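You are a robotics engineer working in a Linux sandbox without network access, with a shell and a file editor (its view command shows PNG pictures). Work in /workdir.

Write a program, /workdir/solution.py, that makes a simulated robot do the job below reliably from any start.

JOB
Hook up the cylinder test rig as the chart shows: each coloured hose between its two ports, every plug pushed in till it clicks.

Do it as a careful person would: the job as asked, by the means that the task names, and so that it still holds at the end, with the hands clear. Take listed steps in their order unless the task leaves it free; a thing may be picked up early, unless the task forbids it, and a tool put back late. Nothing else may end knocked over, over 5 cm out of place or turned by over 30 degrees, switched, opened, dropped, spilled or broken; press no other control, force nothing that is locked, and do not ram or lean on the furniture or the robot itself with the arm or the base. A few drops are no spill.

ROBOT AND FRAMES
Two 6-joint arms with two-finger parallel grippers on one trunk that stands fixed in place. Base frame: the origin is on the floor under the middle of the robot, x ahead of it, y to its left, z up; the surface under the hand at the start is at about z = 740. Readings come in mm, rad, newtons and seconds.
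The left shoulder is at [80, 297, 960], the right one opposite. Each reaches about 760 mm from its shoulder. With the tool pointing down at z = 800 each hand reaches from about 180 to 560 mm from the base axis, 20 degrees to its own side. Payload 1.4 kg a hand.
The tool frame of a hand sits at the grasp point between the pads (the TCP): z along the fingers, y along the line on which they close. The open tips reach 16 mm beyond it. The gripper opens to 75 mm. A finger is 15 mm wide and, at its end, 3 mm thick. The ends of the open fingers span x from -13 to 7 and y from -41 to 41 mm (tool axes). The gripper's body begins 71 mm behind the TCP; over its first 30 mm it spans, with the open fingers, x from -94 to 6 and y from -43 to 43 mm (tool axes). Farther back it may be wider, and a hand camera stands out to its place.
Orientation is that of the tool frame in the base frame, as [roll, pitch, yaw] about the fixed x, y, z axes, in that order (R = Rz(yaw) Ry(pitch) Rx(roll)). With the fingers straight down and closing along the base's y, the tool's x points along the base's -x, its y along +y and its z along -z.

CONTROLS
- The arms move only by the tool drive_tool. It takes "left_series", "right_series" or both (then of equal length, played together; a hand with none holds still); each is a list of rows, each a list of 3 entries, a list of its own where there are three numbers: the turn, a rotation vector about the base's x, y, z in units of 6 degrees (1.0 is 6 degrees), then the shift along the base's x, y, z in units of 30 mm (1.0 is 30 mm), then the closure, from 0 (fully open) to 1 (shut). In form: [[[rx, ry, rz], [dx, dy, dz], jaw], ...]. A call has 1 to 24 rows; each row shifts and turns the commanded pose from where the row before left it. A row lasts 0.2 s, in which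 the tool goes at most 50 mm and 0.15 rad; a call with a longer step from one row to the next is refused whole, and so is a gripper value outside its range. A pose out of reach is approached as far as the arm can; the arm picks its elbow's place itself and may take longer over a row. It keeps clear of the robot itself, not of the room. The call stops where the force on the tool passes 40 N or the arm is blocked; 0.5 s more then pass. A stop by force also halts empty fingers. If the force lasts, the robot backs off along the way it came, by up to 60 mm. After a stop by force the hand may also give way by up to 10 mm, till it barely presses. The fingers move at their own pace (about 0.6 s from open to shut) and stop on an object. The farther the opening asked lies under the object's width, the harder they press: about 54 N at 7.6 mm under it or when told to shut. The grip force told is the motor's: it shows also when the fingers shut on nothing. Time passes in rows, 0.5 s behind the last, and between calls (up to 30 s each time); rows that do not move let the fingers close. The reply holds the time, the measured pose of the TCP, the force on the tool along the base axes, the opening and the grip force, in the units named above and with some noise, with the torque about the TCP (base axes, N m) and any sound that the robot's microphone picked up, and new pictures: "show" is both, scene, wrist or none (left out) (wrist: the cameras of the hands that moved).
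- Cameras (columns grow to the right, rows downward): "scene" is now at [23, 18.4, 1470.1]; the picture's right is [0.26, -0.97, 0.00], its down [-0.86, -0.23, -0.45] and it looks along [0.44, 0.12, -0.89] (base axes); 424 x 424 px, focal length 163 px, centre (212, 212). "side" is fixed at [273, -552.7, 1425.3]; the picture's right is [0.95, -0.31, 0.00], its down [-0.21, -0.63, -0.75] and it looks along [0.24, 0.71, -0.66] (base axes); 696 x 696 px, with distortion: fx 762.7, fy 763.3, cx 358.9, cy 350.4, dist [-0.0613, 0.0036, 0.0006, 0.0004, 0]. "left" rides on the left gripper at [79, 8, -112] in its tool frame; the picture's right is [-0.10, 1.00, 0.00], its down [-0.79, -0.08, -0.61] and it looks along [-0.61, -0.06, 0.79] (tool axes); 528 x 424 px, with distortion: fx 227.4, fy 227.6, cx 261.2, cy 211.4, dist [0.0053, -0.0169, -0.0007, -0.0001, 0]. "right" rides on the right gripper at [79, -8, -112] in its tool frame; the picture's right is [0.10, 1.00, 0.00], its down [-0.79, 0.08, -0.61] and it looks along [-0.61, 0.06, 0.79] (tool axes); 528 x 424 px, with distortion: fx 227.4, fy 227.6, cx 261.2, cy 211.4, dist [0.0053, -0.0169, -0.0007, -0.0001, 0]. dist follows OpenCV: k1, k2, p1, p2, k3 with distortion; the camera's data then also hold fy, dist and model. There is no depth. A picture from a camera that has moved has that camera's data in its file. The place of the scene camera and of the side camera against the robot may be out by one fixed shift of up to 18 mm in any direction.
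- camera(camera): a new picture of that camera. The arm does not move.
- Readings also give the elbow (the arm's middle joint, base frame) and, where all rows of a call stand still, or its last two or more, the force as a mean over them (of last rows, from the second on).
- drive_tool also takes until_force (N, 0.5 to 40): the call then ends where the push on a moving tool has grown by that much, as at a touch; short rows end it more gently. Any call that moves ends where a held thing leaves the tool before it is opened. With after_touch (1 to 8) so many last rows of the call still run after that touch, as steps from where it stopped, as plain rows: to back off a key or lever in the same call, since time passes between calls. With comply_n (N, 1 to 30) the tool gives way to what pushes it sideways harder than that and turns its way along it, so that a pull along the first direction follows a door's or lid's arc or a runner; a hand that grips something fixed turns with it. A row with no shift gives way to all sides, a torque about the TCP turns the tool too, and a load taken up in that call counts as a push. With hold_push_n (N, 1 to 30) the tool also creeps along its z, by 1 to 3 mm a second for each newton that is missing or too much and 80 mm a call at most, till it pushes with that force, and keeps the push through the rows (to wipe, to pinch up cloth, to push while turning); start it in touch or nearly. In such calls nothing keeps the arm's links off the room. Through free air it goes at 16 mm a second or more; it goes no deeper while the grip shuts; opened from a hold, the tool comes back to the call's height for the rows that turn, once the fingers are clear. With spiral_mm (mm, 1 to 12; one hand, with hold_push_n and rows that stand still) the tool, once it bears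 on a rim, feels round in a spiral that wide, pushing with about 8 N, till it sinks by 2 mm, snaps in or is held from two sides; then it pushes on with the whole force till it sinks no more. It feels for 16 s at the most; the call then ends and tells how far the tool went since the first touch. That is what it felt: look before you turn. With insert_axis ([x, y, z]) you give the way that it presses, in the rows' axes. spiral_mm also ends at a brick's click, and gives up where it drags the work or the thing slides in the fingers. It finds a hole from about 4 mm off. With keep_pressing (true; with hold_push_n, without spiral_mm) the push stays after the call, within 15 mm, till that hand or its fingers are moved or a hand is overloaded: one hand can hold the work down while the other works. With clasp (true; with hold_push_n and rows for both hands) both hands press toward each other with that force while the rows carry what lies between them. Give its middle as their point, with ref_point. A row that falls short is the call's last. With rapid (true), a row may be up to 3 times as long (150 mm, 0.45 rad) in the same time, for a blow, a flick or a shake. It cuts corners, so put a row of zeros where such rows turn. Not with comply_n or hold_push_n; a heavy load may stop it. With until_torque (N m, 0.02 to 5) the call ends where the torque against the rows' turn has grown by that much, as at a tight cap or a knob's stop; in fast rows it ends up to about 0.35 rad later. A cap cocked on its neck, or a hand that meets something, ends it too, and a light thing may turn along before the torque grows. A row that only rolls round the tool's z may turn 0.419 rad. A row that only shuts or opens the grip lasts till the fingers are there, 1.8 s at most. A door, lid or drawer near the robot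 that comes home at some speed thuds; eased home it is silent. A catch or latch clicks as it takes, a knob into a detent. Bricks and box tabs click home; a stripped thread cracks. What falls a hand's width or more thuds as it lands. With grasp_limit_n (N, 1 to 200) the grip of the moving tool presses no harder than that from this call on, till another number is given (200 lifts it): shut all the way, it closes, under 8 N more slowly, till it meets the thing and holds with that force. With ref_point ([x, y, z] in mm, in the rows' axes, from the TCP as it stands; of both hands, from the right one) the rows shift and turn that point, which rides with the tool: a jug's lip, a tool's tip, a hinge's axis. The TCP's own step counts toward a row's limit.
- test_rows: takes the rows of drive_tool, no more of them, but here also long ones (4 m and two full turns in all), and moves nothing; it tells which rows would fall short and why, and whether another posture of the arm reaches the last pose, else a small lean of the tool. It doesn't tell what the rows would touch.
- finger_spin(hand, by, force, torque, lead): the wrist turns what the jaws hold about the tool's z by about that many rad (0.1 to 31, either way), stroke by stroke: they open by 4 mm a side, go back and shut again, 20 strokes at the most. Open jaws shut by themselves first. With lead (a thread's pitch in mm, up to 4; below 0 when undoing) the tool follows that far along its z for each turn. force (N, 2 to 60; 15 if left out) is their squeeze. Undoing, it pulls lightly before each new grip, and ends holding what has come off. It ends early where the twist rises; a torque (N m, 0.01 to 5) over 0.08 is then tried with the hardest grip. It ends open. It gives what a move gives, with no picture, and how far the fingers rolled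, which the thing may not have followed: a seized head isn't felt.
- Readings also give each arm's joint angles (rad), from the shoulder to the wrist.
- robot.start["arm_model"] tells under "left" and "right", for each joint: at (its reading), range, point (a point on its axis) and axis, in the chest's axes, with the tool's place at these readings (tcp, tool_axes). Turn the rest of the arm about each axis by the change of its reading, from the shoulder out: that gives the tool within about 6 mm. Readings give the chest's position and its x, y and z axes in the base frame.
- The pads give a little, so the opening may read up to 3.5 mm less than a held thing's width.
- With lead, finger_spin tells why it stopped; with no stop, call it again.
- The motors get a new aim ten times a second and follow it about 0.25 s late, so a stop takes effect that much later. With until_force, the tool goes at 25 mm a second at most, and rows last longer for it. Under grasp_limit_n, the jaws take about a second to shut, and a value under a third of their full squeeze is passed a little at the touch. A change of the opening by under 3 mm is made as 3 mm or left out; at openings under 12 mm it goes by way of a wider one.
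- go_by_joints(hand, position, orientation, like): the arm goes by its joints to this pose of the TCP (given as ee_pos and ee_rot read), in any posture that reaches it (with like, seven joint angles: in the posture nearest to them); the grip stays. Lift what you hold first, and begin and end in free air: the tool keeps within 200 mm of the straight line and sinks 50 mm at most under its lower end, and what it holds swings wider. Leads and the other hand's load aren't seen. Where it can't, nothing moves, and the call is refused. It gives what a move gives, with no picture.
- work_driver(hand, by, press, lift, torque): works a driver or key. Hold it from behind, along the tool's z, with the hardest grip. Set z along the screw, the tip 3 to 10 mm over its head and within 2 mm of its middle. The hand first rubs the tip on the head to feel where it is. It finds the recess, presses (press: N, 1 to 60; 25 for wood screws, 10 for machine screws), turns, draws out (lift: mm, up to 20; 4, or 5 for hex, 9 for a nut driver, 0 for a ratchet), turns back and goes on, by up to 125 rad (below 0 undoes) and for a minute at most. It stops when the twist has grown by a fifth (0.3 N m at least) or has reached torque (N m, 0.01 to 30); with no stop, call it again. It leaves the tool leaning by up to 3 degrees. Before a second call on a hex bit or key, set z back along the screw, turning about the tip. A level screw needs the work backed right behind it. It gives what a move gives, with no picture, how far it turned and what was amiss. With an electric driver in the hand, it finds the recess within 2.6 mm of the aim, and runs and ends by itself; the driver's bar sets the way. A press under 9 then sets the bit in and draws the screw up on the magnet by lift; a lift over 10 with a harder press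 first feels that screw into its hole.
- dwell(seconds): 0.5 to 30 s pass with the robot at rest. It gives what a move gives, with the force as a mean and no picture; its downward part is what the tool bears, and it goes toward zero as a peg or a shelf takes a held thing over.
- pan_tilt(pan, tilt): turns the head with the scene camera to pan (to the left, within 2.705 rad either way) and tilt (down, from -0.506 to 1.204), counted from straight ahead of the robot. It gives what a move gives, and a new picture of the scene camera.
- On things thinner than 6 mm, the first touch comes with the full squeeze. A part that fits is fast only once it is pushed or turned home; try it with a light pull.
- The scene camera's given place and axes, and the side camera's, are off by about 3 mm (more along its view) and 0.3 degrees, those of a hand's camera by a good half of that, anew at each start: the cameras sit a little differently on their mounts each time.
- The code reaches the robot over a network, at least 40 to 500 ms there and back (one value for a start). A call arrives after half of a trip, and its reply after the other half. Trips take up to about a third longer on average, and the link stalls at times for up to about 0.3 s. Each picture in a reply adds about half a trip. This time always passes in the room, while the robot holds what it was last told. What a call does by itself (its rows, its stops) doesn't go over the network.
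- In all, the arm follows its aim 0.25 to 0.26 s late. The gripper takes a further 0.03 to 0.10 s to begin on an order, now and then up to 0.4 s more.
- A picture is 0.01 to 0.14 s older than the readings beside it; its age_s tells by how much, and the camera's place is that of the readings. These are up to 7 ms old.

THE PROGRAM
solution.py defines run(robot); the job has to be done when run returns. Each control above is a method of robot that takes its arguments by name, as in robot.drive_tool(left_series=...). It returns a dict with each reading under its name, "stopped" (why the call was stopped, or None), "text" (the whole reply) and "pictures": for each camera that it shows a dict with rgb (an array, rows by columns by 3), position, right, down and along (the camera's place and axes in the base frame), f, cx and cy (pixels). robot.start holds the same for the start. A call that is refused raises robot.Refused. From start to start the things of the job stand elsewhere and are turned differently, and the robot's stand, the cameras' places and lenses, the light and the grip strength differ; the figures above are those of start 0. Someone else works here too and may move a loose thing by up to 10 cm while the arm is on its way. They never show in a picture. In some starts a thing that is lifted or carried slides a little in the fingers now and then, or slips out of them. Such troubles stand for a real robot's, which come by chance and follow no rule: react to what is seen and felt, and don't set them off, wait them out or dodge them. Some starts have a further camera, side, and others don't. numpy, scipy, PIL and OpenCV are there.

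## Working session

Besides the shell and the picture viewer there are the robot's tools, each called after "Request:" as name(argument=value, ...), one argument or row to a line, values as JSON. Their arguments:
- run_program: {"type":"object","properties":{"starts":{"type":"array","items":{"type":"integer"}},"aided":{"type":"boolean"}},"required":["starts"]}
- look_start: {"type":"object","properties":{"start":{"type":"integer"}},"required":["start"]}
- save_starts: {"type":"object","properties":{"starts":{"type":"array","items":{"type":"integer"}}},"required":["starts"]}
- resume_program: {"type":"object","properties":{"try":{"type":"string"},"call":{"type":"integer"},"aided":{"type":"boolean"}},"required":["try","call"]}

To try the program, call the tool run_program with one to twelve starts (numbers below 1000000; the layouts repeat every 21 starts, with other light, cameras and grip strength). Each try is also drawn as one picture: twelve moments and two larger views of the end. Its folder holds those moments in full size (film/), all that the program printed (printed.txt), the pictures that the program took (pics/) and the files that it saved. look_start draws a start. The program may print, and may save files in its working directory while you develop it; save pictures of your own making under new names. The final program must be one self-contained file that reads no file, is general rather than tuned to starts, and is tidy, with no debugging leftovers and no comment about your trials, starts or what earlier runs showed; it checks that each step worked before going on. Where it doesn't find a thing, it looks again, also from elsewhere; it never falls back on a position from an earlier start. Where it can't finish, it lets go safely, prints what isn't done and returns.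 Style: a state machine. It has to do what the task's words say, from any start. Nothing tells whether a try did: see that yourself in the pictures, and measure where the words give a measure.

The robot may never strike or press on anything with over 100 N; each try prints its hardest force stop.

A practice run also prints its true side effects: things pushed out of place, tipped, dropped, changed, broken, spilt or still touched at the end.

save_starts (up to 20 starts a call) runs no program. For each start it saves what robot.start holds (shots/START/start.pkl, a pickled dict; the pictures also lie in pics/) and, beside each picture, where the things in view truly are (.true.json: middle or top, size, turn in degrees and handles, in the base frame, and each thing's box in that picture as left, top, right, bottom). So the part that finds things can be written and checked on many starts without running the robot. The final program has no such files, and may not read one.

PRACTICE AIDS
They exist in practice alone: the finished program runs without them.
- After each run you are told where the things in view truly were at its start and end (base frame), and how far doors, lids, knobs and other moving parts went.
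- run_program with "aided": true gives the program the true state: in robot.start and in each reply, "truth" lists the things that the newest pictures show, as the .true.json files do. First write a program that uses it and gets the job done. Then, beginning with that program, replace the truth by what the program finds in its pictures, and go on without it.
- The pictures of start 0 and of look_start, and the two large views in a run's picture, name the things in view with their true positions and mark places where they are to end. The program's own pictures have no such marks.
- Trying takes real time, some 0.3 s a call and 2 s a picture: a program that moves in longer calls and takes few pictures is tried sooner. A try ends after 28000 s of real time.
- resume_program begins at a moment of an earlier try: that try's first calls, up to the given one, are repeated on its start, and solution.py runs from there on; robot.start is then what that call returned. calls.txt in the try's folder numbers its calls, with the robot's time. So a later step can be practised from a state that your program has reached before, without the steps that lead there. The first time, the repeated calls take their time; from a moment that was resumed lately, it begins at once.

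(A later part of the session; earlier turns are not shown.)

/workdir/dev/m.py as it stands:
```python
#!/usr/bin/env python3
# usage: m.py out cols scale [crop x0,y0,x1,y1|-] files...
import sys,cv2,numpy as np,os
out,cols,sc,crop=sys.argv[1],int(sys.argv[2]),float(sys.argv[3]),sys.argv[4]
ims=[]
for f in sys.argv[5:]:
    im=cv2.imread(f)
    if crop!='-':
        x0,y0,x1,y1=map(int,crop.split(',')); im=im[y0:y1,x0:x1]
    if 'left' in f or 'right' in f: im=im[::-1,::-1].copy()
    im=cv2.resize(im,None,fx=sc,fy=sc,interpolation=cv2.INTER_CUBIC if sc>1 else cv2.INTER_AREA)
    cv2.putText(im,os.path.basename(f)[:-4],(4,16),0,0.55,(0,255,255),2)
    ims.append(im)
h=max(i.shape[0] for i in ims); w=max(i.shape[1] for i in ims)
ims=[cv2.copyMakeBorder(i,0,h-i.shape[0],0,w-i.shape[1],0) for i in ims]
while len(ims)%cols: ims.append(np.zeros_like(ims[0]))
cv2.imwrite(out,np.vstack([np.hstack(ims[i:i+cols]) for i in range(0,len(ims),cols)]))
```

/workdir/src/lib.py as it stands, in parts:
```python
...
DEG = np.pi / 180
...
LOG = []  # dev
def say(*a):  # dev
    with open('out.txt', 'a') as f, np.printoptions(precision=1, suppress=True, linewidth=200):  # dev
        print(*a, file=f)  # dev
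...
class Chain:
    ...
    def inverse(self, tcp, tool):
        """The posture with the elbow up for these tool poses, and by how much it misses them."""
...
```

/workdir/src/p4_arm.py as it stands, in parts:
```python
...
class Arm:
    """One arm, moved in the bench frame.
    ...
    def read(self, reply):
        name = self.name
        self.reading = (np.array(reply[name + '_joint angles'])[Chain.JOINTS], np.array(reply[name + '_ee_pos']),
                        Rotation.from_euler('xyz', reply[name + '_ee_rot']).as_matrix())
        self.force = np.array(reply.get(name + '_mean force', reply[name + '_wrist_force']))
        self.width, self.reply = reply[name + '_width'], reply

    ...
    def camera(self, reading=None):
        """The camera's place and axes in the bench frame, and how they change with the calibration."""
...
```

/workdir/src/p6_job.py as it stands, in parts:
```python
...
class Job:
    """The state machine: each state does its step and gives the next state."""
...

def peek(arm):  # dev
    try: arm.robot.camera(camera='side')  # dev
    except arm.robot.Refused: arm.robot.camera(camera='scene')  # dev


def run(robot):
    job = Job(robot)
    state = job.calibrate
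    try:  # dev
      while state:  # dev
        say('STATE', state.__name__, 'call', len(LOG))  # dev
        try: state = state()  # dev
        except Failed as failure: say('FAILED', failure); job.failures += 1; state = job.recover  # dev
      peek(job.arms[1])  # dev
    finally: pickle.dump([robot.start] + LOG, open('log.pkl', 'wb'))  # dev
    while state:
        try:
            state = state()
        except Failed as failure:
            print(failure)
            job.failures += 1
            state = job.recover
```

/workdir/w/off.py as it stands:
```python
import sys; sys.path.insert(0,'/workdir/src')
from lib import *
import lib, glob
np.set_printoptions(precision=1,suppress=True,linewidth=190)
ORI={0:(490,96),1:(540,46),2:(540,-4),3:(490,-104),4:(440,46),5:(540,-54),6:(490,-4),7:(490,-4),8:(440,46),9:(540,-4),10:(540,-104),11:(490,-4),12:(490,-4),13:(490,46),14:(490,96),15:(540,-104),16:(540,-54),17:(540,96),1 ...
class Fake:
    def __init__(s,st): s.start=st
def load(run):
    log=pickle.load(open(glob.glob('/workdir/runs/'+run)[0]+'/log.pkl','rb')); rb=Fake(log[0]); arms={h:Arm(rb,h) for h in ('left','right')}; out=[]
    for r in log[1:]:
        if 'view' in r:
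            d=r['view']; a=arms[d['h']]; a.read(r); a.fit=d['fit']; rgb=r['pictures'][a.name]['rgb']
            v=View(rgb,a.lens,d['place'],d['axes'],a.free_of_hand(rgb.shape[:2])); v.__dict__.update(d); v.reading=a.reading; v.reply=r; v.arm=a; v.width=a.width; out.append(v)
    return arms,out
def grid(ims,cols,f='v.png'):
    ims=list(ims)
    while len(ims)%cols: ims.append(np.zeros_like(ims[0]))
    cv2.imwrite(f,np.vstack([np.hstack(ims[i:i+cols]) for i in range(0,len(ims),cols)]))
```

```bash
cd /workdir; sed -n '/STATE survey/,$p' runs/017_start7/out.txt | cut -c1-175 | head -150; ls runs/017_start7/pics/*side.png
```

```text
STATE survey call 22
right move [-205. -150.  190.    0.    5.    0.] err [ 0.9  1.8 -1.8  0.9 -0.   0.3] F [ 1.1  0.7 -1.4] w 24.2
  view #10 right ports 1 edges 244 innov [ 0.1 -0.   1.1] [ 0.2 -0.   0.1]
left move [-205.  150.  190.    0.    5.    0.] err [ 0.6 -0.4 -1.1 -0.8  0.2 -0.5] F [-2.6  1.1 -0.8] w 23.7
  view #11 left ports 1 edges 250 innov [ 1.1 -0.1  0.7] [-0.2 -0.2  0.1]
   plug green [-255.9 -135.9    7.6  -99.4    1.1] score 1.25 quality 0.71
   plug green [-206.5  166.9    7.6   79.3   -1.3] score 1.25 quality 0.80
   green 0 (354, array([-255.9, -135.9,    7.6,  -99.4,    1.1]), array([-206.5,  166.9,    7.6,   79.3,   -1.3]))
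   plug blue [-187.1 -273.7    7.2  -99.7    0.4] score 1.25 quality 0.70
   plug blue [-115.2  157.8    7.5   78.1   -0.4] score 1.25 quality 0.86
   blue 0 (492, array([-187.1, -273.7,    7.2,  -99.7,    0.4]), array([-115.2,  157.8,    7.5,   78.1,   -0.4]))
   plug yellow [-63.3  84.9   7.4  72.8  -0. ] score 1.05 quality 0.46
   plug yellow [-147.9 -209.     7.3 -106.    -0.3] score 1.21 quality 0.56
   yellow 0 (372, array([-63.3,  84.9,   7.4,  72.8,  -0. ]), array([-147.9, -209. ,    7.3, -106. ,   -0.3]))
   plug red [-18.5 200.2   7.4  91.9  -0. ] score 1.18 quality 0.53
   plug red [ -18.7 -102.7    7.4  -89.2   -0. ] score 1.24 quality 0.67
   red 0 (363, array([-18.5, 200.2,   7.4,  91.9,  -0. ]), array([ -18.7, -102.7,    7.4,  -89.2,   -0. ]))
STATE choose call 26
CHOOSE green 0 slant 58 dist 348
STATE shift call 26
left move [-192.7  523.4  200.    10.    25.     0. ] err [-3.9 -1.  -0.8  0.8 -0.9 -0.1] F [0.9 0.1 0.2] w 23.7
TAKE right green hose [-234.    11.1   14.5   90.    17.     0. ] 22 cost 0 (np.float64(184.83348557791263), np.float64(63.55559304338682))
right move [-234.    11.1   46.5   90.    17.     0. ] err [-2.4 -0.1  1.2 -0.3 -0.3  0.7] F [ 1.1 -0.1  0.6] w 21.3
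  view #12 right ports 3 edges 119 innov [ 1.8  1.2 -0.2] [-0.1  0.1 -0.1]
   found [0.5 0.  0.  0.  0. ] drift [ 1.3  0.7 -0.5]
right move [-234.8   10.3   34.5   90.    17.     0. ] err [-2.   0.2  0.9 -0.4 -0.2  0.6] F [0.8 0.4 1. ] w 21.3
right move [-234.8   10.3   34.5   90.    17.     0. ] err [-0.6  0.6 -0.3 -0.2  0.3  0.1] F [0.9 0.1 1.1] w 21.3
right move [-234.8   10.3   19.5   90.    17.     0. ] err [-0.8 -0.4 -0.3 -0.2  0.3  0.1] F [-0.1 -0.4  1.8] w 21.3
right move [-234.8   10.3   18.3   90.    17.     0. ] err [-0.7 -0.2  0.4 -0.2  0.1  0.1] F [-0.9 -2.8  5.3] w 21.3
right move [-234.8   10.3   17.1   90.    17.     0. ] err [-0.8 -0.4  1.2 -0.2  0.1  0.1] F [-2.  -2.4  9.2] w 21.3
   grip 4.9 dz 3.5152697373395956 F [-2.5 -3.3  9.7]
right move [-149.4  -27.6  125.4  134.4   17.     0. ] err [ 1.4 -1.6 -0.8 -0.7 -0.4 -0.5] F [-3.3 -1.1 -0.7] w 4.7
right move [-149.4  -27.6   16.5  134.4   17.     0. ] err [-1.7 -3.   4.6 -0.2 -0.3  0.7] F [-2.2 -2.7 12.4] w 4.7
right move [-149.4  -27.6  165.   134.4   25.8    0. ] err [ 2.  -1.6 -4.7 -0.3 -0.9 -0.3] F [ 0.4  0.8 -1.8] w 23.9
STATE survey call 39
right move [-205. -150.  190.    0.    5.    0.] err [ 1.   0.4 -1.8  1.   0.3  0.4] F [0.4 0.2 0. ] w 23.9
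  view #13 right ports 1 edges 258 innov [-0.1  0.3  1. ] [ 0.2 -0.   0.1]
left move [-205.  150.  190.    0.    5.    0.] err [ 1.1 -1.8 -0.3 -0.8  0.2 -0.6] F [-2.1  1.3 -0.2] w 23.7
  view #14 left ports 0 edges 251 innov [0.3 0.1 0.8] [-0.1 -0.2  0. ]
   plug green [-140.4 -172.8    7.6  -81.4   -0.7] score 1.25 quality 0.41
   plug green [-241.1  107.1    7.3  123.7   -0.2] score 1.25 quality 0.73
   green 0 (351, array([-140.4, -172.8,    7.6,  -81.4,   -0.7]), array([-241.1,  107.1,    7.3,  123.7,   -0.2]))
   plug blue [-183.6 -272.6    7.2 -103.5    0.4] score 1.25 quality 0.82
   plug blue [-114.7  158.6    7.5   77.5   -0.5] score 1.25 quality 0.84
   blue 0 (489, array([-183.6, -272.6,    7.2, -103.5,    0.4]), array([-114.7,  158.6,    7.5,   77.5,   -0.5]))
   plug yellow [-63.   85.2   7.4  72.5  -0.1] score 1.06 quality 0.46
   plug yellow [-134.6 -211.6    7.5  -95.7   -0.9] score 1.19 quality 0.59
   yellow 0 (372, array([-63. ,  85.2,   7.4,  72.5,  -0.1]), array([-134.6, -211.6,    7.5,  -95.7,   -0.9]))
   plug red [-18.6 200.7   7.4  92.2  -0.1] score 1.18 quality 0.51
   plug red [ -19.  -102.1    7.4  -87.    -0.1] score 1.24 quality 0.63
   red 0 (363, array([-18.6, 200.7,   7.4,  92.2,  -0.1]), array([ -19. , -102.1,    7.4,  -87. ,   -0.1]))
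STATE choose call 44
CHOOSE green 0 slant 47 dist 321
STATE shift call 44
left move [-192.9  523.7  200.    10.    25.     0. ] err [-3.7 -0.2 -0.5  0.9 -0.7  0. ] F [-0.3 -0.2  0.2] w 23.7
TAKE right green hose [-172.3   -6.4   14.5  114.4   17.     0. ] 22 cost 1 (np.float64(96.23264400182966), np.float64(9.082242292055483))
right move [-172.3   -6.4   46.5  114.4   17.     0. ] err [-1.2 -1.   0.7  0.3  0.2  0.1] F [0.2 0.  1.3] w 20.8
  view #15 right ports 0 edges 86 innov [-0.4  0.1 -1.2] [-0.3 -0.3  0. ]
   found [0.9 0.4 0.  0.  0. ] drift [ 0.1 -0.2 -1.8]
right move [-171.5   -5.7   34.5  114.4   17.     0. ] err [-0.7 -0.2  1.3  0.3  0.2  0. ] F [-0.9 -0.1  1.4] w 20.8
right move [-171.5   -5.7   34.5  114.4   17.     0. ] err [-0.3 -0.7 -0.7  0.2  0.2  0.1] F [-0.9 -1.6  1.3] w 20.8
right move [-171.5   -5.7   19.5  114.4   17.     0. ] err [-0.   0.3 -0.8  0.2  0.1  0. ] F [ 0.3 -0.5  0.6] w 20.8
right move [-171.5   -5.7   18.3  114.4   17.     0. ] err [-0.5  0.6 -0.7  0.3  0.2  0. ] F [-0.2 -0.4  3.9] w 20.8
right move [-171.5   -5.7   17.1  114.4   17.     0. ] err [ 0.1 -0.2  0.2  0.2  0.2  0. ] F [0.4 0.5 6.2] w 20.8
   grip 4.7 dz 2.532965714626217 F [-0.4  0.3  8.2]
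right move [-139.1    9.8  125.4  129.7   17.     0. ] err [ 1.6 -1.3 -3.  -0.7 -0.5 -0.6] F [-2.4 -1.7 -0.7] w 4.7
right move [-139.1    9.8   16.5  129.7   17.     0. ] err [-1.7 -4.1  4.6 -0.6 -0.5  0.7] F [-1.8 -1.  13.5] w 4.7
right move [-139.1    9.8  165.   129.7   25.8    0. ] err [ 2.1 -1.1 -5.6 -0.5 -1.  -0.3] F [-0.4  0.2 -1.7] w 23.7
STATE survey call 57
right move [-205. -150.  190.    0.    5.    0.] err [ 1.6  1.6 -2.5  0.9  0.4  0.4] F [3.6 1.6 0.2] w 23.7
  view #16 right ports 1 edges 253 innov [ 0.7 -0.2  0.7] [ 0.2 -0.   0. ]
left move [-205.  150.  190.    0.    5.    0.] err [ 0.9 -2.4  0.2 -0.7  0.4 -0.7] F [-2.2  2.2 -1.7] w 23.7
  view #17 left ports 0 edges 249 innov [ 0.3 -0.4  0.6] [-0.  -0.2  0.1]
   plug green [-132.7 -170.8    7.7  -77.7   -0.6] score 1.25 quality 0.59
   plug green [-208.5  124.7    7.3  110.1   -0.1] score 1.25 quality 0.75
   green 0 (351, array([-132.7, -170.8,    7.7,  -77.7,   -0.6]), array([-208.5,  124.7,    7.3,  110.1,   -0.1]))
   plug blue [-183.  -272.1    7.2 -102.2    0.4] score 1.25 quality 0.77
   plug blue [-115.6  159.3    7.5   82.5   -0.7] score 1.25 quality 0.88
   blue 0 (492, array([-183. , -272.1,    7.2, -102.2,    0.4]), array([-115.6,  159.3,    7.5,   82.5,   -0.7]))
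   plug yellow [-65.4  81.6   7.4  74.1  -0.1] score 1.09 quality 0.53
   plug yellow [-128.  -217.1    7.5  -96.3   -0.9] score 1.20 quality 0.63
   yellow 0 (366, array([-65.4,  81.6,   7.4,  74.1,  -0.1]), array([-128. , -217.1,    7.5,  -96.3,   -0.9]))
   plug red [-19.1 200.6   7.3  89.8  -0. ] score 1.19 quality 0.44
   plug red [ -19.  -102.2    7.4  -87.3   -0.2] score 1.24 quality 0.61
   red 0 (360, array([-19.1, 200.6,   7.3,  89.8,  -0. ]), array([ -19. , -102.2,    7.4,  -87.3,   -0.2]))
STATE choose call 61
CHOOSE green 0 slant 54 dist 314
STATE plug call 61
left move [-193.   523.9  200.    10.    25.     0. ] err [-3.2 -1.6 -0.6  0.9 -0.8 -0.1] F [-2.5 -1.3 -0.3] w 23.7
TAKE right green plug [-131.2 -158.    18.6  -77.7   33.   -21. ] 21 cost 32 (np.float64(63.359819323738925), np.float64(0.9338074112010437))
right move [-119.9 -155.5   48.5  -77.7   33.   -21. ] err [-0.3 -2.7 -0.1  0.   0.6  0.3] F [ 0.4 -0.9  0.9] w 20.5
  view #18 right ports 1 edges 66 innov [ 0.8 -1.5  1.7] [-0.2  0.5 -0. ]
   plug green [-134.1 -178.     8.3  -83.9    0.5] score 1.17 quality 0.58
   found [-1.4 -7.2  0.6 -6.2  1.1] drift [ 0.2 -1.1  1.5]
right move [-124.3 -163.5   37.2  -83.9   33.   -21. ] err [-1.1 -2.6 -0.6  0.6  0.6 -0.2] F [0.7 0.3 0.2] w 20.5
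right move [-124.3 -163.5   37.2  -83.9   33.   -21. ] err [-0.  -0.4 -1.2  0.3  0.1  0.3] F [-1.8 -1.8  0.7] w 20.5
right move [-129.6 -164.1   23.2  -83.9   33.   -21. ] err [ 0.3 -0.8  1.4  0.2  0.3  0.1] F [0.2 0.5 3.2] w 20.5
right move [-129.6 -164.1   23.2  -83.9   33.   -21. ] err [ 0.2 -0.8  1.   0.1  0.3  0.1] F [-0.8 -1.8  5.5] w 20.5
right move [-130.1 -164.1   22.1  -83.9   33.   -21. ] err [ 0.6 -0.2  1.7  0.   0.5  0.2] F [2.8 0.4 5.5] w 20.5
right move [-130.5 -164.2   21.   -83.9   33.   -21. ] err [ 0.9 -0.2  2.5  0.1  0.5  0.3] F [1.7 1.  6.8] w 20.5
right move [-130.9 -164.2   19.9  -83.9   33.   -21. ] err [ 1.4 -0.1  3.4  0.   0.6  0.2] F [ 1.9 -0.2  7.7] w 20.5
right move [-131.3 -164.3   18.8  -83.9   33.   -21. ] err [ 1.7 -1.3  4.2 -0.   0.9  0.4] F [ 0.4 -0.4 11.4] w 20.5
right move [-131.8 -164.3   17.6  -83.9   33.   -21. ] err [ 2.3 -1.4  5.2 -0.   0.9  0.3] F [ 1.3  0.4 10.8] w 20.5
right move [-132.2 -164.4   16.5  -83.9   33.   -21. ] err [ 2.4 -1.2  6.  -0.   0.9  0.4] F [ 3.6  3.2 14.5] w 20.5
right move [-132.6 -164.4   15.4  -83.9   33.   -21. ] err [ 2.7 -1.2  6.5 -0.1  1.1  0.4] F [ 3.2  3.2 15.7] w 20.5
right move [-133.1 -164.5   14.3  -83.9   33.   -21. ] err [ 3.1 -1.2  7.4 -0.   1.3  0.3] F [ 1.6  1.3 16.4] w 20.5
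right move [-133.5 -164.5   13.2  -83.9   33.   -21. ] err [ 2.6 -2.   8.2 -0.1  1.4  0.2] F [ 3.3  3.6 18.1] w 20.3
   grip 13.5 dz 1.67822023449666 F [ 4.3  3.  16.6]
   in hand [  9.4   0.  -13.6]
right move [ -59.6 -128.    65.6    0.    33.     0. ] err [-0.   1.4 -4.9 -1.2 -0.1 -0.1] F [ 2.4  2.2 -1.2] w 13.5
right move [ -54.6 -128.    53.6    0.    33.     0. ] err [-0.9  1.5 -3.4 -1.3  0.2  0.2] F [-2.2 -0.8  0.8] w 13.5
right move [ -54.6 -128.    53.6    0.    33.     0. ] err [ 1.4  0.9 -1.8 -0.4  0.2  0.3] F [-0.3  0.5 -2.5] w 13.5
right move [ -54.6 -128.    53.6    0.    33.     0. ] err [ 2.1  1.6  0.5 -0.3  0.5  0.5] F [ 2.8  1.2 -1.7] w 13.5
  view #19 right ports 4 edges 159 innov [-2.   0.3 -1.6] [-0.1 -0.4  0. ]
   held [ -51.4 -125.9   39.5   -0.2    0.4] moved [-6.9  0.4 -0.1  0.1 -0.3] quality 0.39 drift [-1.1  0.3 -0.7]
right move [ -43.6 -128.7   54.3    0.    33.     0. ] err [ 1.9  1.5  2.6 -0.4  0.8  0.6] F [-2.2 -1.5  0.5] w 13.5
right move [ -43.6 -128.7   54.3    0.    33.     0. ] err [1.3 1.  1.5 0.1 0.5 0.6] F [-0.8 -0.1  1.1] w 13.5
right move [ -43.6 -128.7   54.3    0.    33.     0. ] err [-0.7  1.3  0.2  0.3  0.3  0.4] F [ 0.4 -0.3  0.4] w 13.5
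right move [ -40.6 -128.7   54.3    0.    33.     0. ] err [-2.2  0.2 -0.6  0.2  0.2  0.2] F [-2.  -1.6  0.9] w 13.5
right move [ -40.6 -128.7   54.3    0.    33.     0. ] err [ 0.6  0.4 -0.3  0.1  0.2  0.2] F [-3.1 -0.9  1.1] w 13.5
right move [ -40.6 -128.7   54.3    0.    33.     0. ] err [ 0.3  0.5  0.4  0.2 -0.1  0. ] F [-1.6 -1.2  0.9] w 13.5
   aim 1 (0, 0) tip [-2.8  0.6  0.3]
   press 3 tip [ 0.8 -0.2  0.9] [-0.1 33.2  0.1] F [-3.  -0.8 -0.5] w 13.5 []
   press 6 tip [ 3.6 -0.7  1.1] [-0.1 33.   0.1] F [-6.9 -0.   1.1] w 13.5 []
   press 9 tip [ 7.9 -0.8  1.4] [-0.3 33.1  0.1] F [-8.4 -0.6 -1.4] w 13.5 []
   press 12 tip [10.3 -1.4  1.8] [-0.5 32.6  0. ] F [-14.    0.1   1.7] w 13.5 []
   press 15 tip [11.5 -2.   1.6] [-0.4 32.8 -0.1] F [-16.7  -0.1   3.6] w 13.5 []
   press 18 tip [12.7 -2.4  2.3] [-0.4 32.6 -0.1] F [-19.1  -0.3   2.7] w 13.5 []
   press 21 tip [17.4 -2.1  2.5] [-0.7 33.2  0. ] F [-16.2   0.3   0.4] w 13.5 ['heard: snap']
   press 8 tip [15.  -1.6  0.6] [-0.1 31.9 -0.2] F [-13.8  -0.3   4.6] w 13.5 []
   press 0 tip [12.5 -0.1 -0.2] [ 0.3 31.9 -0. ] F [-2.8  0.9  5.5] w 13.5 []
  view #20 right ports 4 edges 159 innov [-1.   0.6  0.5] [0.1 0.1 0.1]
   press -5 tip [ 9.9  3.2 -0.5] [ 0.8 32.4  0.5] F [4.2 1.  1.5] w 13.5 []
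   press 0 tip [11.3  2.2 -0.1] [ 0.6 32.8  0.3] F [0.5 0.4 1.3] w 13.5 []
right move [-100.  -128.7  165.     0.    31.5    0. ] err [ 1.1  0.7 -1.4  1.  -0.6 -0.1] F [ 1.9  1.4 -0.8] w 24.4
STATE survey call 104
right move [-205. -150.  190.    0.    5.    0.] err [ 1.6 -1.9 -2.5  0.8  0.  -1. ] F [ 1.6  0.3 -1.5] w 24.4
  view #21 right ports 0 edges 234 innov [0.8 0.  0.5] [-0.  -0.1  0.2]
left move [-205.  150.  190.    0.    5.    0.] err [ 0.8 -0.8  0.1 -0.6  0.4 -0.6] F [-1.8  1.2 -1.4] w 23.7
  view #22 left ports 0 edges 238 innov [ 0.2 -0.5  0.7] [-0.1 -0.1  0.1]
   plug green [-273.    19.4    7.4  130.6    0.3] score 1.25 quality 0.66
   green 1 (345, array([ -11.7, -125.9,    7.5,   -7.7,    0. ]), array([-273. ,   19.4,    7.4,  130.6,    0.3]))
   plug blue [-182.8 -272.     7.2 -101.9    0.4] score 1.25 quality 0.75
   plug blue [-115.7  159.5    7.6   82.5   -0.9] score 1.25 quality 0.82
   blue 0 (492, array([-182.8, -272. ,    7.2, -101.9,    0.4]), array([-115.7,  159.5,    7.6,   82.5,   -0.9]))
   plug yellow [-67.   82.3   7.4  76.4  -0. ] score 1.08 quality 0.50
   plug yellow [-124.7 -217.5    7.5  -93.8   -0.7] score 1.24 quality 0.55
   yellow 0 (369, array([-67. ,  82.3,   7.4,  76.4,  -0. ]), array([-124.7, -217.5,    7.5,  -93.8,   -0.7]))
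   plug red [-18.3 200.5   7.5  90.4  -0. ] score 1.18 quality 0.56
   plug red [ -18.7 -102.4    7.4  -91.3   -0.1] score 1.25 quality 0.67
runs/017_start7/pics/000_side.png
runs/017_start7/pics/048_side.png
runs/017_start7/pics/073_side.png
runs/017_start7/pics/106_side.png
runs/017_start7/pics/168_side.png
```

```bash
cd /workdir; dev/m.py w/v.png 2 1.2 - runs/017_start7/pics/{048,073,106,168}_side.png
```

```text
(no output)
```

View /workdir/w/v.png

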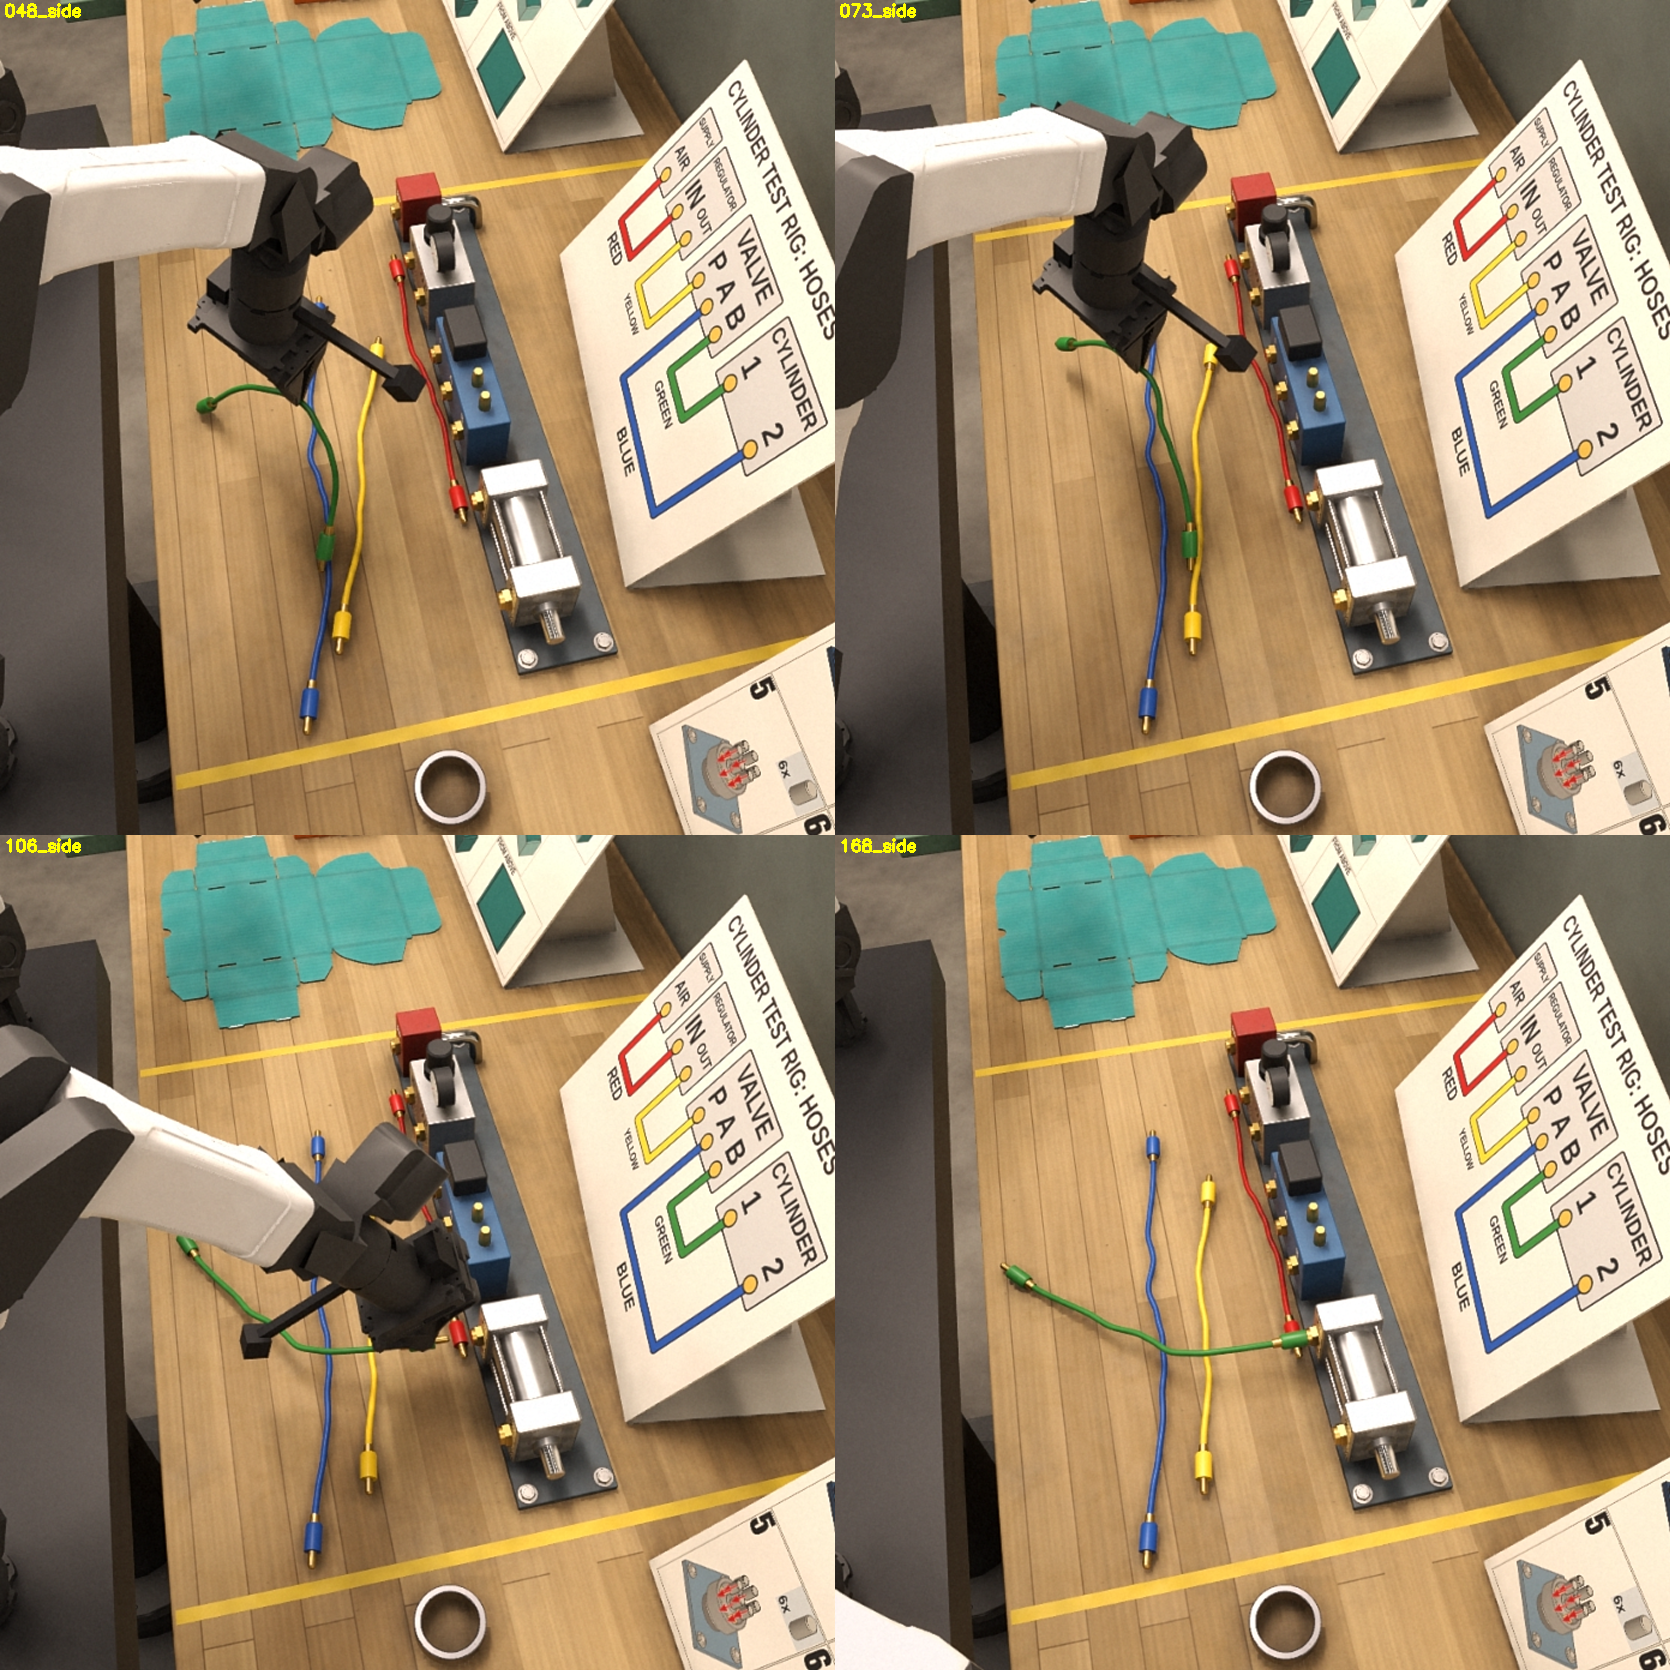

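```bash
cd /workdir; sed -n '1,3p;38,42p' runs/017_start7/calls.txt | cut -c1-150; tail -3 runs/017_start7/calls.txt | cut -c1-150; grep -n "STATE\|FAILED" runs/017_start7/out.txt | tail -14
cd src; python3 - <<'E'
s=open('p6_job.py').read()
i=s.index('def peek')
s=s[:i]+'''def run(robot):
    return dev_run(robot)  # dev
    job = Job(robot)
    state = job.calibrate
    while state:
        try:
            state = state()
        except Failed as failure:
            print(failure)
            job.failures += 1
            state = job.recover
'''
open('p6_job.py','w').write(s)
d='''


RESUME = None
SCRIPT = None
class Counted:
    def __init__(self, robot): self.r, self.start, self.Refused, self.n = robot, robot.start, robot.Refused, 0
    def __getattr__(self, k):
        def f(**a):
            self.n += 1
            return getattr(self.r, k)(**a)
        return f
    def __reduce__(self): return (int, (0,))
def peek(arm):
    r = arm.robot.camera(camera='side' if 'side' in arm.robot.start['pictures'] else 'scene')
    return r.get('truth')
def dev_run(robot):
    import time, traceback
    robot = Counted(robot)
    if RESUME:
        st = pickle.load(open('/workdir/runs/%s/states.pkl' % RESUME[0], 'rb')); robot.start = st['start']; robot.n = RESUME[1]
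        name, job = pickle.loads(st[RESUME[1]]); state = getattr(job, name)
        for a in job.arms.values(): a.robot = robot
    else:
        job = Job(robot); state = job.calibrate
    states = {'start': robot.start}
    try:
        if SCRIPT: state = SCRIPT(job)
        while state:
            say('STATE', state.__name__, 'call', robot.n, 'cpu %.0f' % time.process_time())
            states[robot.n] = pickle.dumps((state.__name__, job))
            try: state = state()
            except Failed as failure: say('FAILED', failure); job.failures += 1; state = job.recover
        peek(job.arms[1])
    finally:
        pickle.dump([robot.start] + LOG, open('log.pkl', 'wb')); pickle.dump(states, open('states.pkl', 'wb'))
'''
open('p7_dev.py','w').write(''.join(l+'  # dev\n' if l.strip() else '\n' for l in d.split('\n')))
E
cd ../w; python3 - <<'E'
from off import *
log=pickle.load(open('../runs/017_start7/log.pkl','rb')); arms={h:Arm(Fake(log[0]),h) for h in ('left','right')}
prev={}
for r in log[1:110]:
    h,(p,R)=r['cmd']; a=arms[h]; a.read(r); qc,_=a.chain.inverse(p,R); qm,_=a.chain.inverse(*a.reading[1:])
    if h in prev and h=='right' and (26<log.index(r) if 0 else True):
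        with np.printoptions(precision=2,suppress=True,linewidth=200,sign='+',floatmode='fixed'):
            if 60<=[id(x) for x in log].index(id(r))<=92 : print('dcmd',np.clip((qc-prev[h][0])/DEG,-9,9),'dq',np.clip((qm-prev[h][1])/DEG,-9,9),'lag',(qc-qm)/DEG)
    prev[h]=(qc,qm)
E
```

```text
1 2.9 s drive_tool
2 4.7 s drive_tool
3 5.8 s drive_tool
38 77.0 s drive_tool
39 78.5 s drive_tool
40 80.8 s drive_tool
41 86.3 s drive_tool
42 88.7 s drive_tool
135 261.0 s drive_tool
136 266.1 s drive_tool
137 266.3 s camera
177:STATE plug call 108
187:FAILED the right arm was held up
188:STATE recover call 114
189:STATE survey call 114
205:STATE choose call 118
207:STATE plug call 118
216:FAILED the right arm was held up
217:STATE recover call 123
218:STATE survey call 123
234:STATE choose call 127
236:STATE plug call 127
245:FAILED the right arm was held up
246:STATE recover call 132
247:STATE finish call 132
dcmd [-0.45 +9.00 -9.00 +9.00 +9.00 +9.00] dq [-0.62 +9.00 -9.00 +9.00 +9.00 +9.00] lag [-0.05 +0.66 -0.96 +0.03 -0.44 -0.17]
dcmd [+0.00 +0.00 +0.00 +0.00 +0.00 +0.00] dq [-0.00 -0.04 +0.11 -0.31 +0.01 -0.08] lag [-0.05 +0.70 -1.07 +0.33 -0.45 -0.10]
dcmd [-1.80 +1.00 +1.51 -0.96 -2.23 +4.05] dq [-1.70 +1.40 +1.09 -0.39 -2.12 +3.53] lag [-0.15 +0.30 -0.65 -0.24 -0.56 +0.42]
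dcmd [+0.05 +0.14 -0.51 +0.29 -0.41 +0.35] dq [+0.03 -0.11 +0.01 -0.42 -0.46 +0.33] lag [-0.13 +0.55 -1.17 +0.47 -0.51 +0.44]
dcmd [+0.32 +0.94 +2.05 -2.88 -0.17 +0.29] dq [+0.25 +0.91 +1.57 -2.08 -0.11 +0.36] lag [-0.07 +0.59 -0.69 -0.34 -0.56 +0.38]
dcmd [+0.02 +0.16 -0.03 -0.13 -0.20 +0.09] dq [+0.00 +0.08 -0.01 -0.02 -0.05 +0.11] lag [-0.05 +0.67 -0.70 -0.44 -0.71 +0.36]
dcmd [+0.03 +0.08 +0.15 -0.23 -0.01 +0.02] dq [+0.17 +0.09 -0.04 +0.02 +0.14 +0.29] lag [-0.19 +0.66 -0.51 -0.69 -0.86 +0.09]
dcmd [+0.03 +0.08 +0.15 -0.23 -0.01 +0.02] dq [+0.03 -0.03 +0.13 -0.16 +0.04 -0.05] lag [-0.19 +0.78 -0.49 -0.75 -0.92 +0.17]
dcmd [+0.03 +0.09 +0.15 -0.23 -0.01 +0.02] dq [+0.01 +0.17 -0.22 +0.19 -0.00 +0.08] lag [-0.17 +0.69 -0.12 -1.17 -0.93 +0.11]
dcmd [+0.03 +0.09 +0.15 -0.23 -0.01 +0.02] dq [-0.03 -0.12 +0.37 -0.28 +0.30 +0.11] lag [-0.12 +0.90 -0.34 -1.12 -1.24 +0.03]
dcmd [+0.03 +0.09 +0.15 -0.23 -0.01 +0.02] dq [-0.03 +0.10 -0.13 +0.11 -0.01 -0.04] lag [-0.07 +0.88 -0.06 -1.45 -1.25 +0.09]
dcmd [+0.03 +0.09 +0.15 -0.23 -0.01 +0.02] dq [+0.04 -0.08 +0.20 -0.20 +0.00 +0.05] lag [-0.08 +1.05 -0.11 -1.48 -1.26 +0.06]
dcmd [+0.03 +0.09 +0.15 -0.23 -0.01 +0.02] dq [+0.09 +0.20 -0.14 +0.13 +0.13 +0.22] lag [-0.15 +0.94 +0.17 -1.83 -1.41 -0.14]
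dcmd [+0.03 +0.09 +0.14 -0.22 -0.01 +0.02] dq [+0.07 +0.08 -0.03 +0.02 +0.12 -0.02] lag [-0.19 +0.94 +0.35 -2.08 -1.54 -0.10]
dcmd [+0.03 +0.09 +0.14 -0.22 -0.01 +0.02] dq [-0.02 +0.04 +0.15 +0.03 +0.06 +0.02] lag [-0.14 +0.99 +0.34 -2.33 -1.62 -0.10]
dcmd [+0.00 +0.00 +0.00 +0.00 +0.00 +0.00] dq [+0.06 +0.11 +0.14 -0.18 +0.08 -0.09] lag [-0.20 +0.88 +0.20 -2.15 -1.70 -0.01]
dcmd [-0.45 -9.00 +9.00 -9.00 -5.74 -9.00] dq [+4.49 -9.00 +9.00 -9.00 +9.00 -9.00] lag [ -5.14  -9.74 +16.37 -36.79 -17.89 -47.25]
dcmd [+0.00 +0.00 +0.00 +0.00 +0.00 +0.00] dq [-4.93 -9.00 +9.00 -9.00 -9.00 -9.00] lag [-0.20 -0.21 -0.10 -0.54 -0.56 -0.73]
dcmd [-0.41 +2.65 -0.42 -2.34 -0.20 -0.37] dq [-0.34 +2.15 +0.06 -2.64 -0.18 -0.23] lag [-0.27 +0.30 -0.57 -0.23 -0.58 -0.87]
dcmd [-0.32 -0.44 -0.16 +0.51 -0.52 -0.83] dq [-0.44 -0.08 -0.30 +0.05 -0.75 -1.18] lag [-0.15 -0.06 -0.43 +0.23 -0.35 -0.53]
dcmd [-0.02 -0.42 +0.15 +0.36 -0.05 -0.21] dq [+0.01 -0.39 +0.06 -0.04 -0.06 -0.02] lag [-0.18 -0.09 -0.35 +0.63 -0.34 -0.71]
dcmd [+0.00 +0.00 +0.00 +0.00 +0.00 +0.00] dq [-0.03 +0.03 -0.11 +0.18 -0.07 +0.01] lag [-0.15 -0.12 -0.23 +0.44 -0.27 -0.73]
dcmd [-0.99 +1.42 -2.61 +0.98 -0.57 -0.88] dq [-0.92 +0.89 -2.21 +0.72 -0.35 -0.78] lag [-0.23 +0.41 -0.63 +0.71 -0.49 -0.83]
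dcmd [-0.06 +0.16 +0.13 +0.12 -0.11 -0.26] dq [-0.18 +0.10 +0.08 -0.07 -0.52 -0.51] lag [-0.10 +0.47 -0.58 +0.90 -0.08 -0.58]
dcmd [+0.05 +0.11 +0.01 +0.24 +0.18 -0.02] dq [+0.22 +0.04 +0.24 -0.04 +0.08 -0.07] lag [-0.27 +0.54 -0.82 +1.18 +0.01 -0.53]
dcmd [-0.23 +0.43 -0.70 +0.22 -0.11 -0.20] dq [-0.20 +0.34 -0.39 +0.21 +0.05 -0.11] lag [-0.30 +0.63 -1.13 +1.19 -0.14 -0.62]
dcmd [-0.12 +0.24 -0.60 +0.48 +0.03 -0.06] dq [-0.17 +0.34 -0.64 +0.22 -0.04 -0.12] lag [-0.24 +0.53 -1.08 +1.45 -0.07 -0.56]
dcmd [+0.02 -0.05 -0.06 +0.29 +0.08 +0.04] dq [+0.05 +0.02 -0.38 +0.71 +0.04 -0.04] lag [-0.27 +0.45 -0.76 +1.03 -0.03 -0.48]
dcmd [-0.27 +0.23 -0.66 -1.87 +0.79 -0.14] dq [-0.27 +0.32 -0.57 +0.03 +0.08 -0.01] lag [-0.27 +0.37 -0.86 -0.87 +0.68 -0.61]
dcmd [-0.37 +0.43 -0.98 -1.77 +0.71 -0.23] dq [-0.36 +0.39 -0.84 +0.57 -0.31 -0.20] lag [-0.28 +0.40 -1.00 -3.21 +1.71 -0.64]
```

```bash
cd /workdir; sed -n '175,188p' runs/017_start7/out.txt | cut -c1-330; python3 - <<'E'
import pickle
log=pickle.load(open('runs/017_start7/log.pkl','rb'))
print(log[77]['text'][:1500]); print(log[114]['text'][:900])
E
```

```text
STATE choose call 108
CHOOSE green 1 slant 30 dist 291
STATE plug call 108
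left move [-193.  524.  200.   10.   25.    0.] err [-3.4 -0.1 -0.3  0.7 -0.7  0.2] F [-1.9 -3.1 -0.8] w 23.7
TAKE right green plug [-264.2    9.1   14.5  130.6   39.     0. ] 28 cost 2 (np.float64(136.8121405727188), np.float64(34.70068478673684))
right move [-264.2    9.1   46.5  130.6   39.     0. ] err [-1.7 -4.7 -0.3 -0.1 -0.9  1.5] F [-0.7 -0.5  1.6] w 28.3
  view #23 right ports 0 edges 0 innov [0. 0. 0.] [0. 0. 0.]
   plug green [-276.6   23.2    7.6  130.6    0.4] score 1.17 quality 0.63
   found [-3.6  3.8  0.2 -0.   0.1] drift [ 0. -0.  0.]
right move [-267.8   12.9   34.5  130.6   39.     0. ] err [-0.3 -4.2 -0.5  0.5 -0.5  0.9] F [-0.2 -0.7  1.5] w 28.3
right move [-267.8   12.9   34.5  130.6   39.     0. ] err [ 0.5 -0.9 -0.4  0.3 -0.3  0.5] F [ 0.7 -0.5  2. ] w 28.3
  SHORT None ["right hand out of reach, approached as far as the arm can: row 1 (row 1: the arm would meet the robot's body; short by 14.0 mm and 0.0 rad)"]
FAILED the right arm was held up
STATE recover call 114
time_s: 153.1
left_ee_pos: [297.8, 514.3, 941.2]
left_ee_rot: [-3.122, 0.424, -2.946]
left_wrist_force: [-0.1, -1.5, -0.7]
left_ft_torque: [0.03, 0.06, 0.04]
left_width: 23.7
left_grip_force: 0.1
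left_joint angles: [-0.791, 0.016, 0.0, 1.969, 0.81, 1.321, -0.555]
left_elbow: [77.1, 316.7, 1223.9]
right_ee_pos: [355.4, -162.0, 758.2]
right_ee_rot: [-2.803, 0.559, 1.864]
right_wrist_force: [3.3, 3.6, 18.1]
right_ft_torque: [0.0, -0.18, 0.06]
right_width: 20.3
right_grip_force: 0.0
right_joint angles: [0.534, 0.873, 0.0, 1.578, 1.196, 1.99, 2.018]
right_elbow: [251.0, -186.9, 1130.0]
right joints allow a turn about the tool's z of: [0.0, -4.189]
chest position: [-0.1, 0.3, 960.0]
chest axes: [[1.0, 0.0, 0.0001], [0.0, 1.0, -0.0002], [-0.0001, 0.0002, 1.0]]
head pan, tilt: [-0.166, 1.11]
time_s: 218.0
left_ee_pos: [298.5, 516.5, 941.9]
left_ee_rot: [-3.126, 0.428, -2.952]
left_wrist_force: [-1.6, -1.7, -0.3]
left_ft_torque: [0.01, -0.01, 0.01]
left_width: 23.7
left_grip_force: 0.0
left_joint angles: [-0.794, 0.021, 0.0, 1.962, 0.81, 1.321, -0.562]
left_elbow: [78.1, 318.0, 1224.0]
right_ee_pos: [214.1, 23.4, 778.4]
right_ee_rot: [-3.07, 0.679, -0.825]
right_wrist_force: [0.8, -0.4, 1.5]
right_ft_torque: [-0.02, -0.05, 0.03]
right_width: 28.3
right_grip_force: 0.1
right_joint angles: [0.939, 0.475, 0.0, 2.176, 0.248, 0.927, -1.271]
right_elbow: [142.9, -186.0, 1195.1]
right hand out of reach, approached as far as the arm can: row 1 (row 1: the arm would meet the robot's body; short by 14.0 mm and 0.0 rad)
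right joints allow a turn about the tool's z of: [3.491, 0.0]
chest position: [0.0, 0.1, 960.0]
chest axes: [[1.0, 0.0, 0.0], [0.0, 1.0, 0.0], [0.0, 0.0, 1.0]]
head pan,
```

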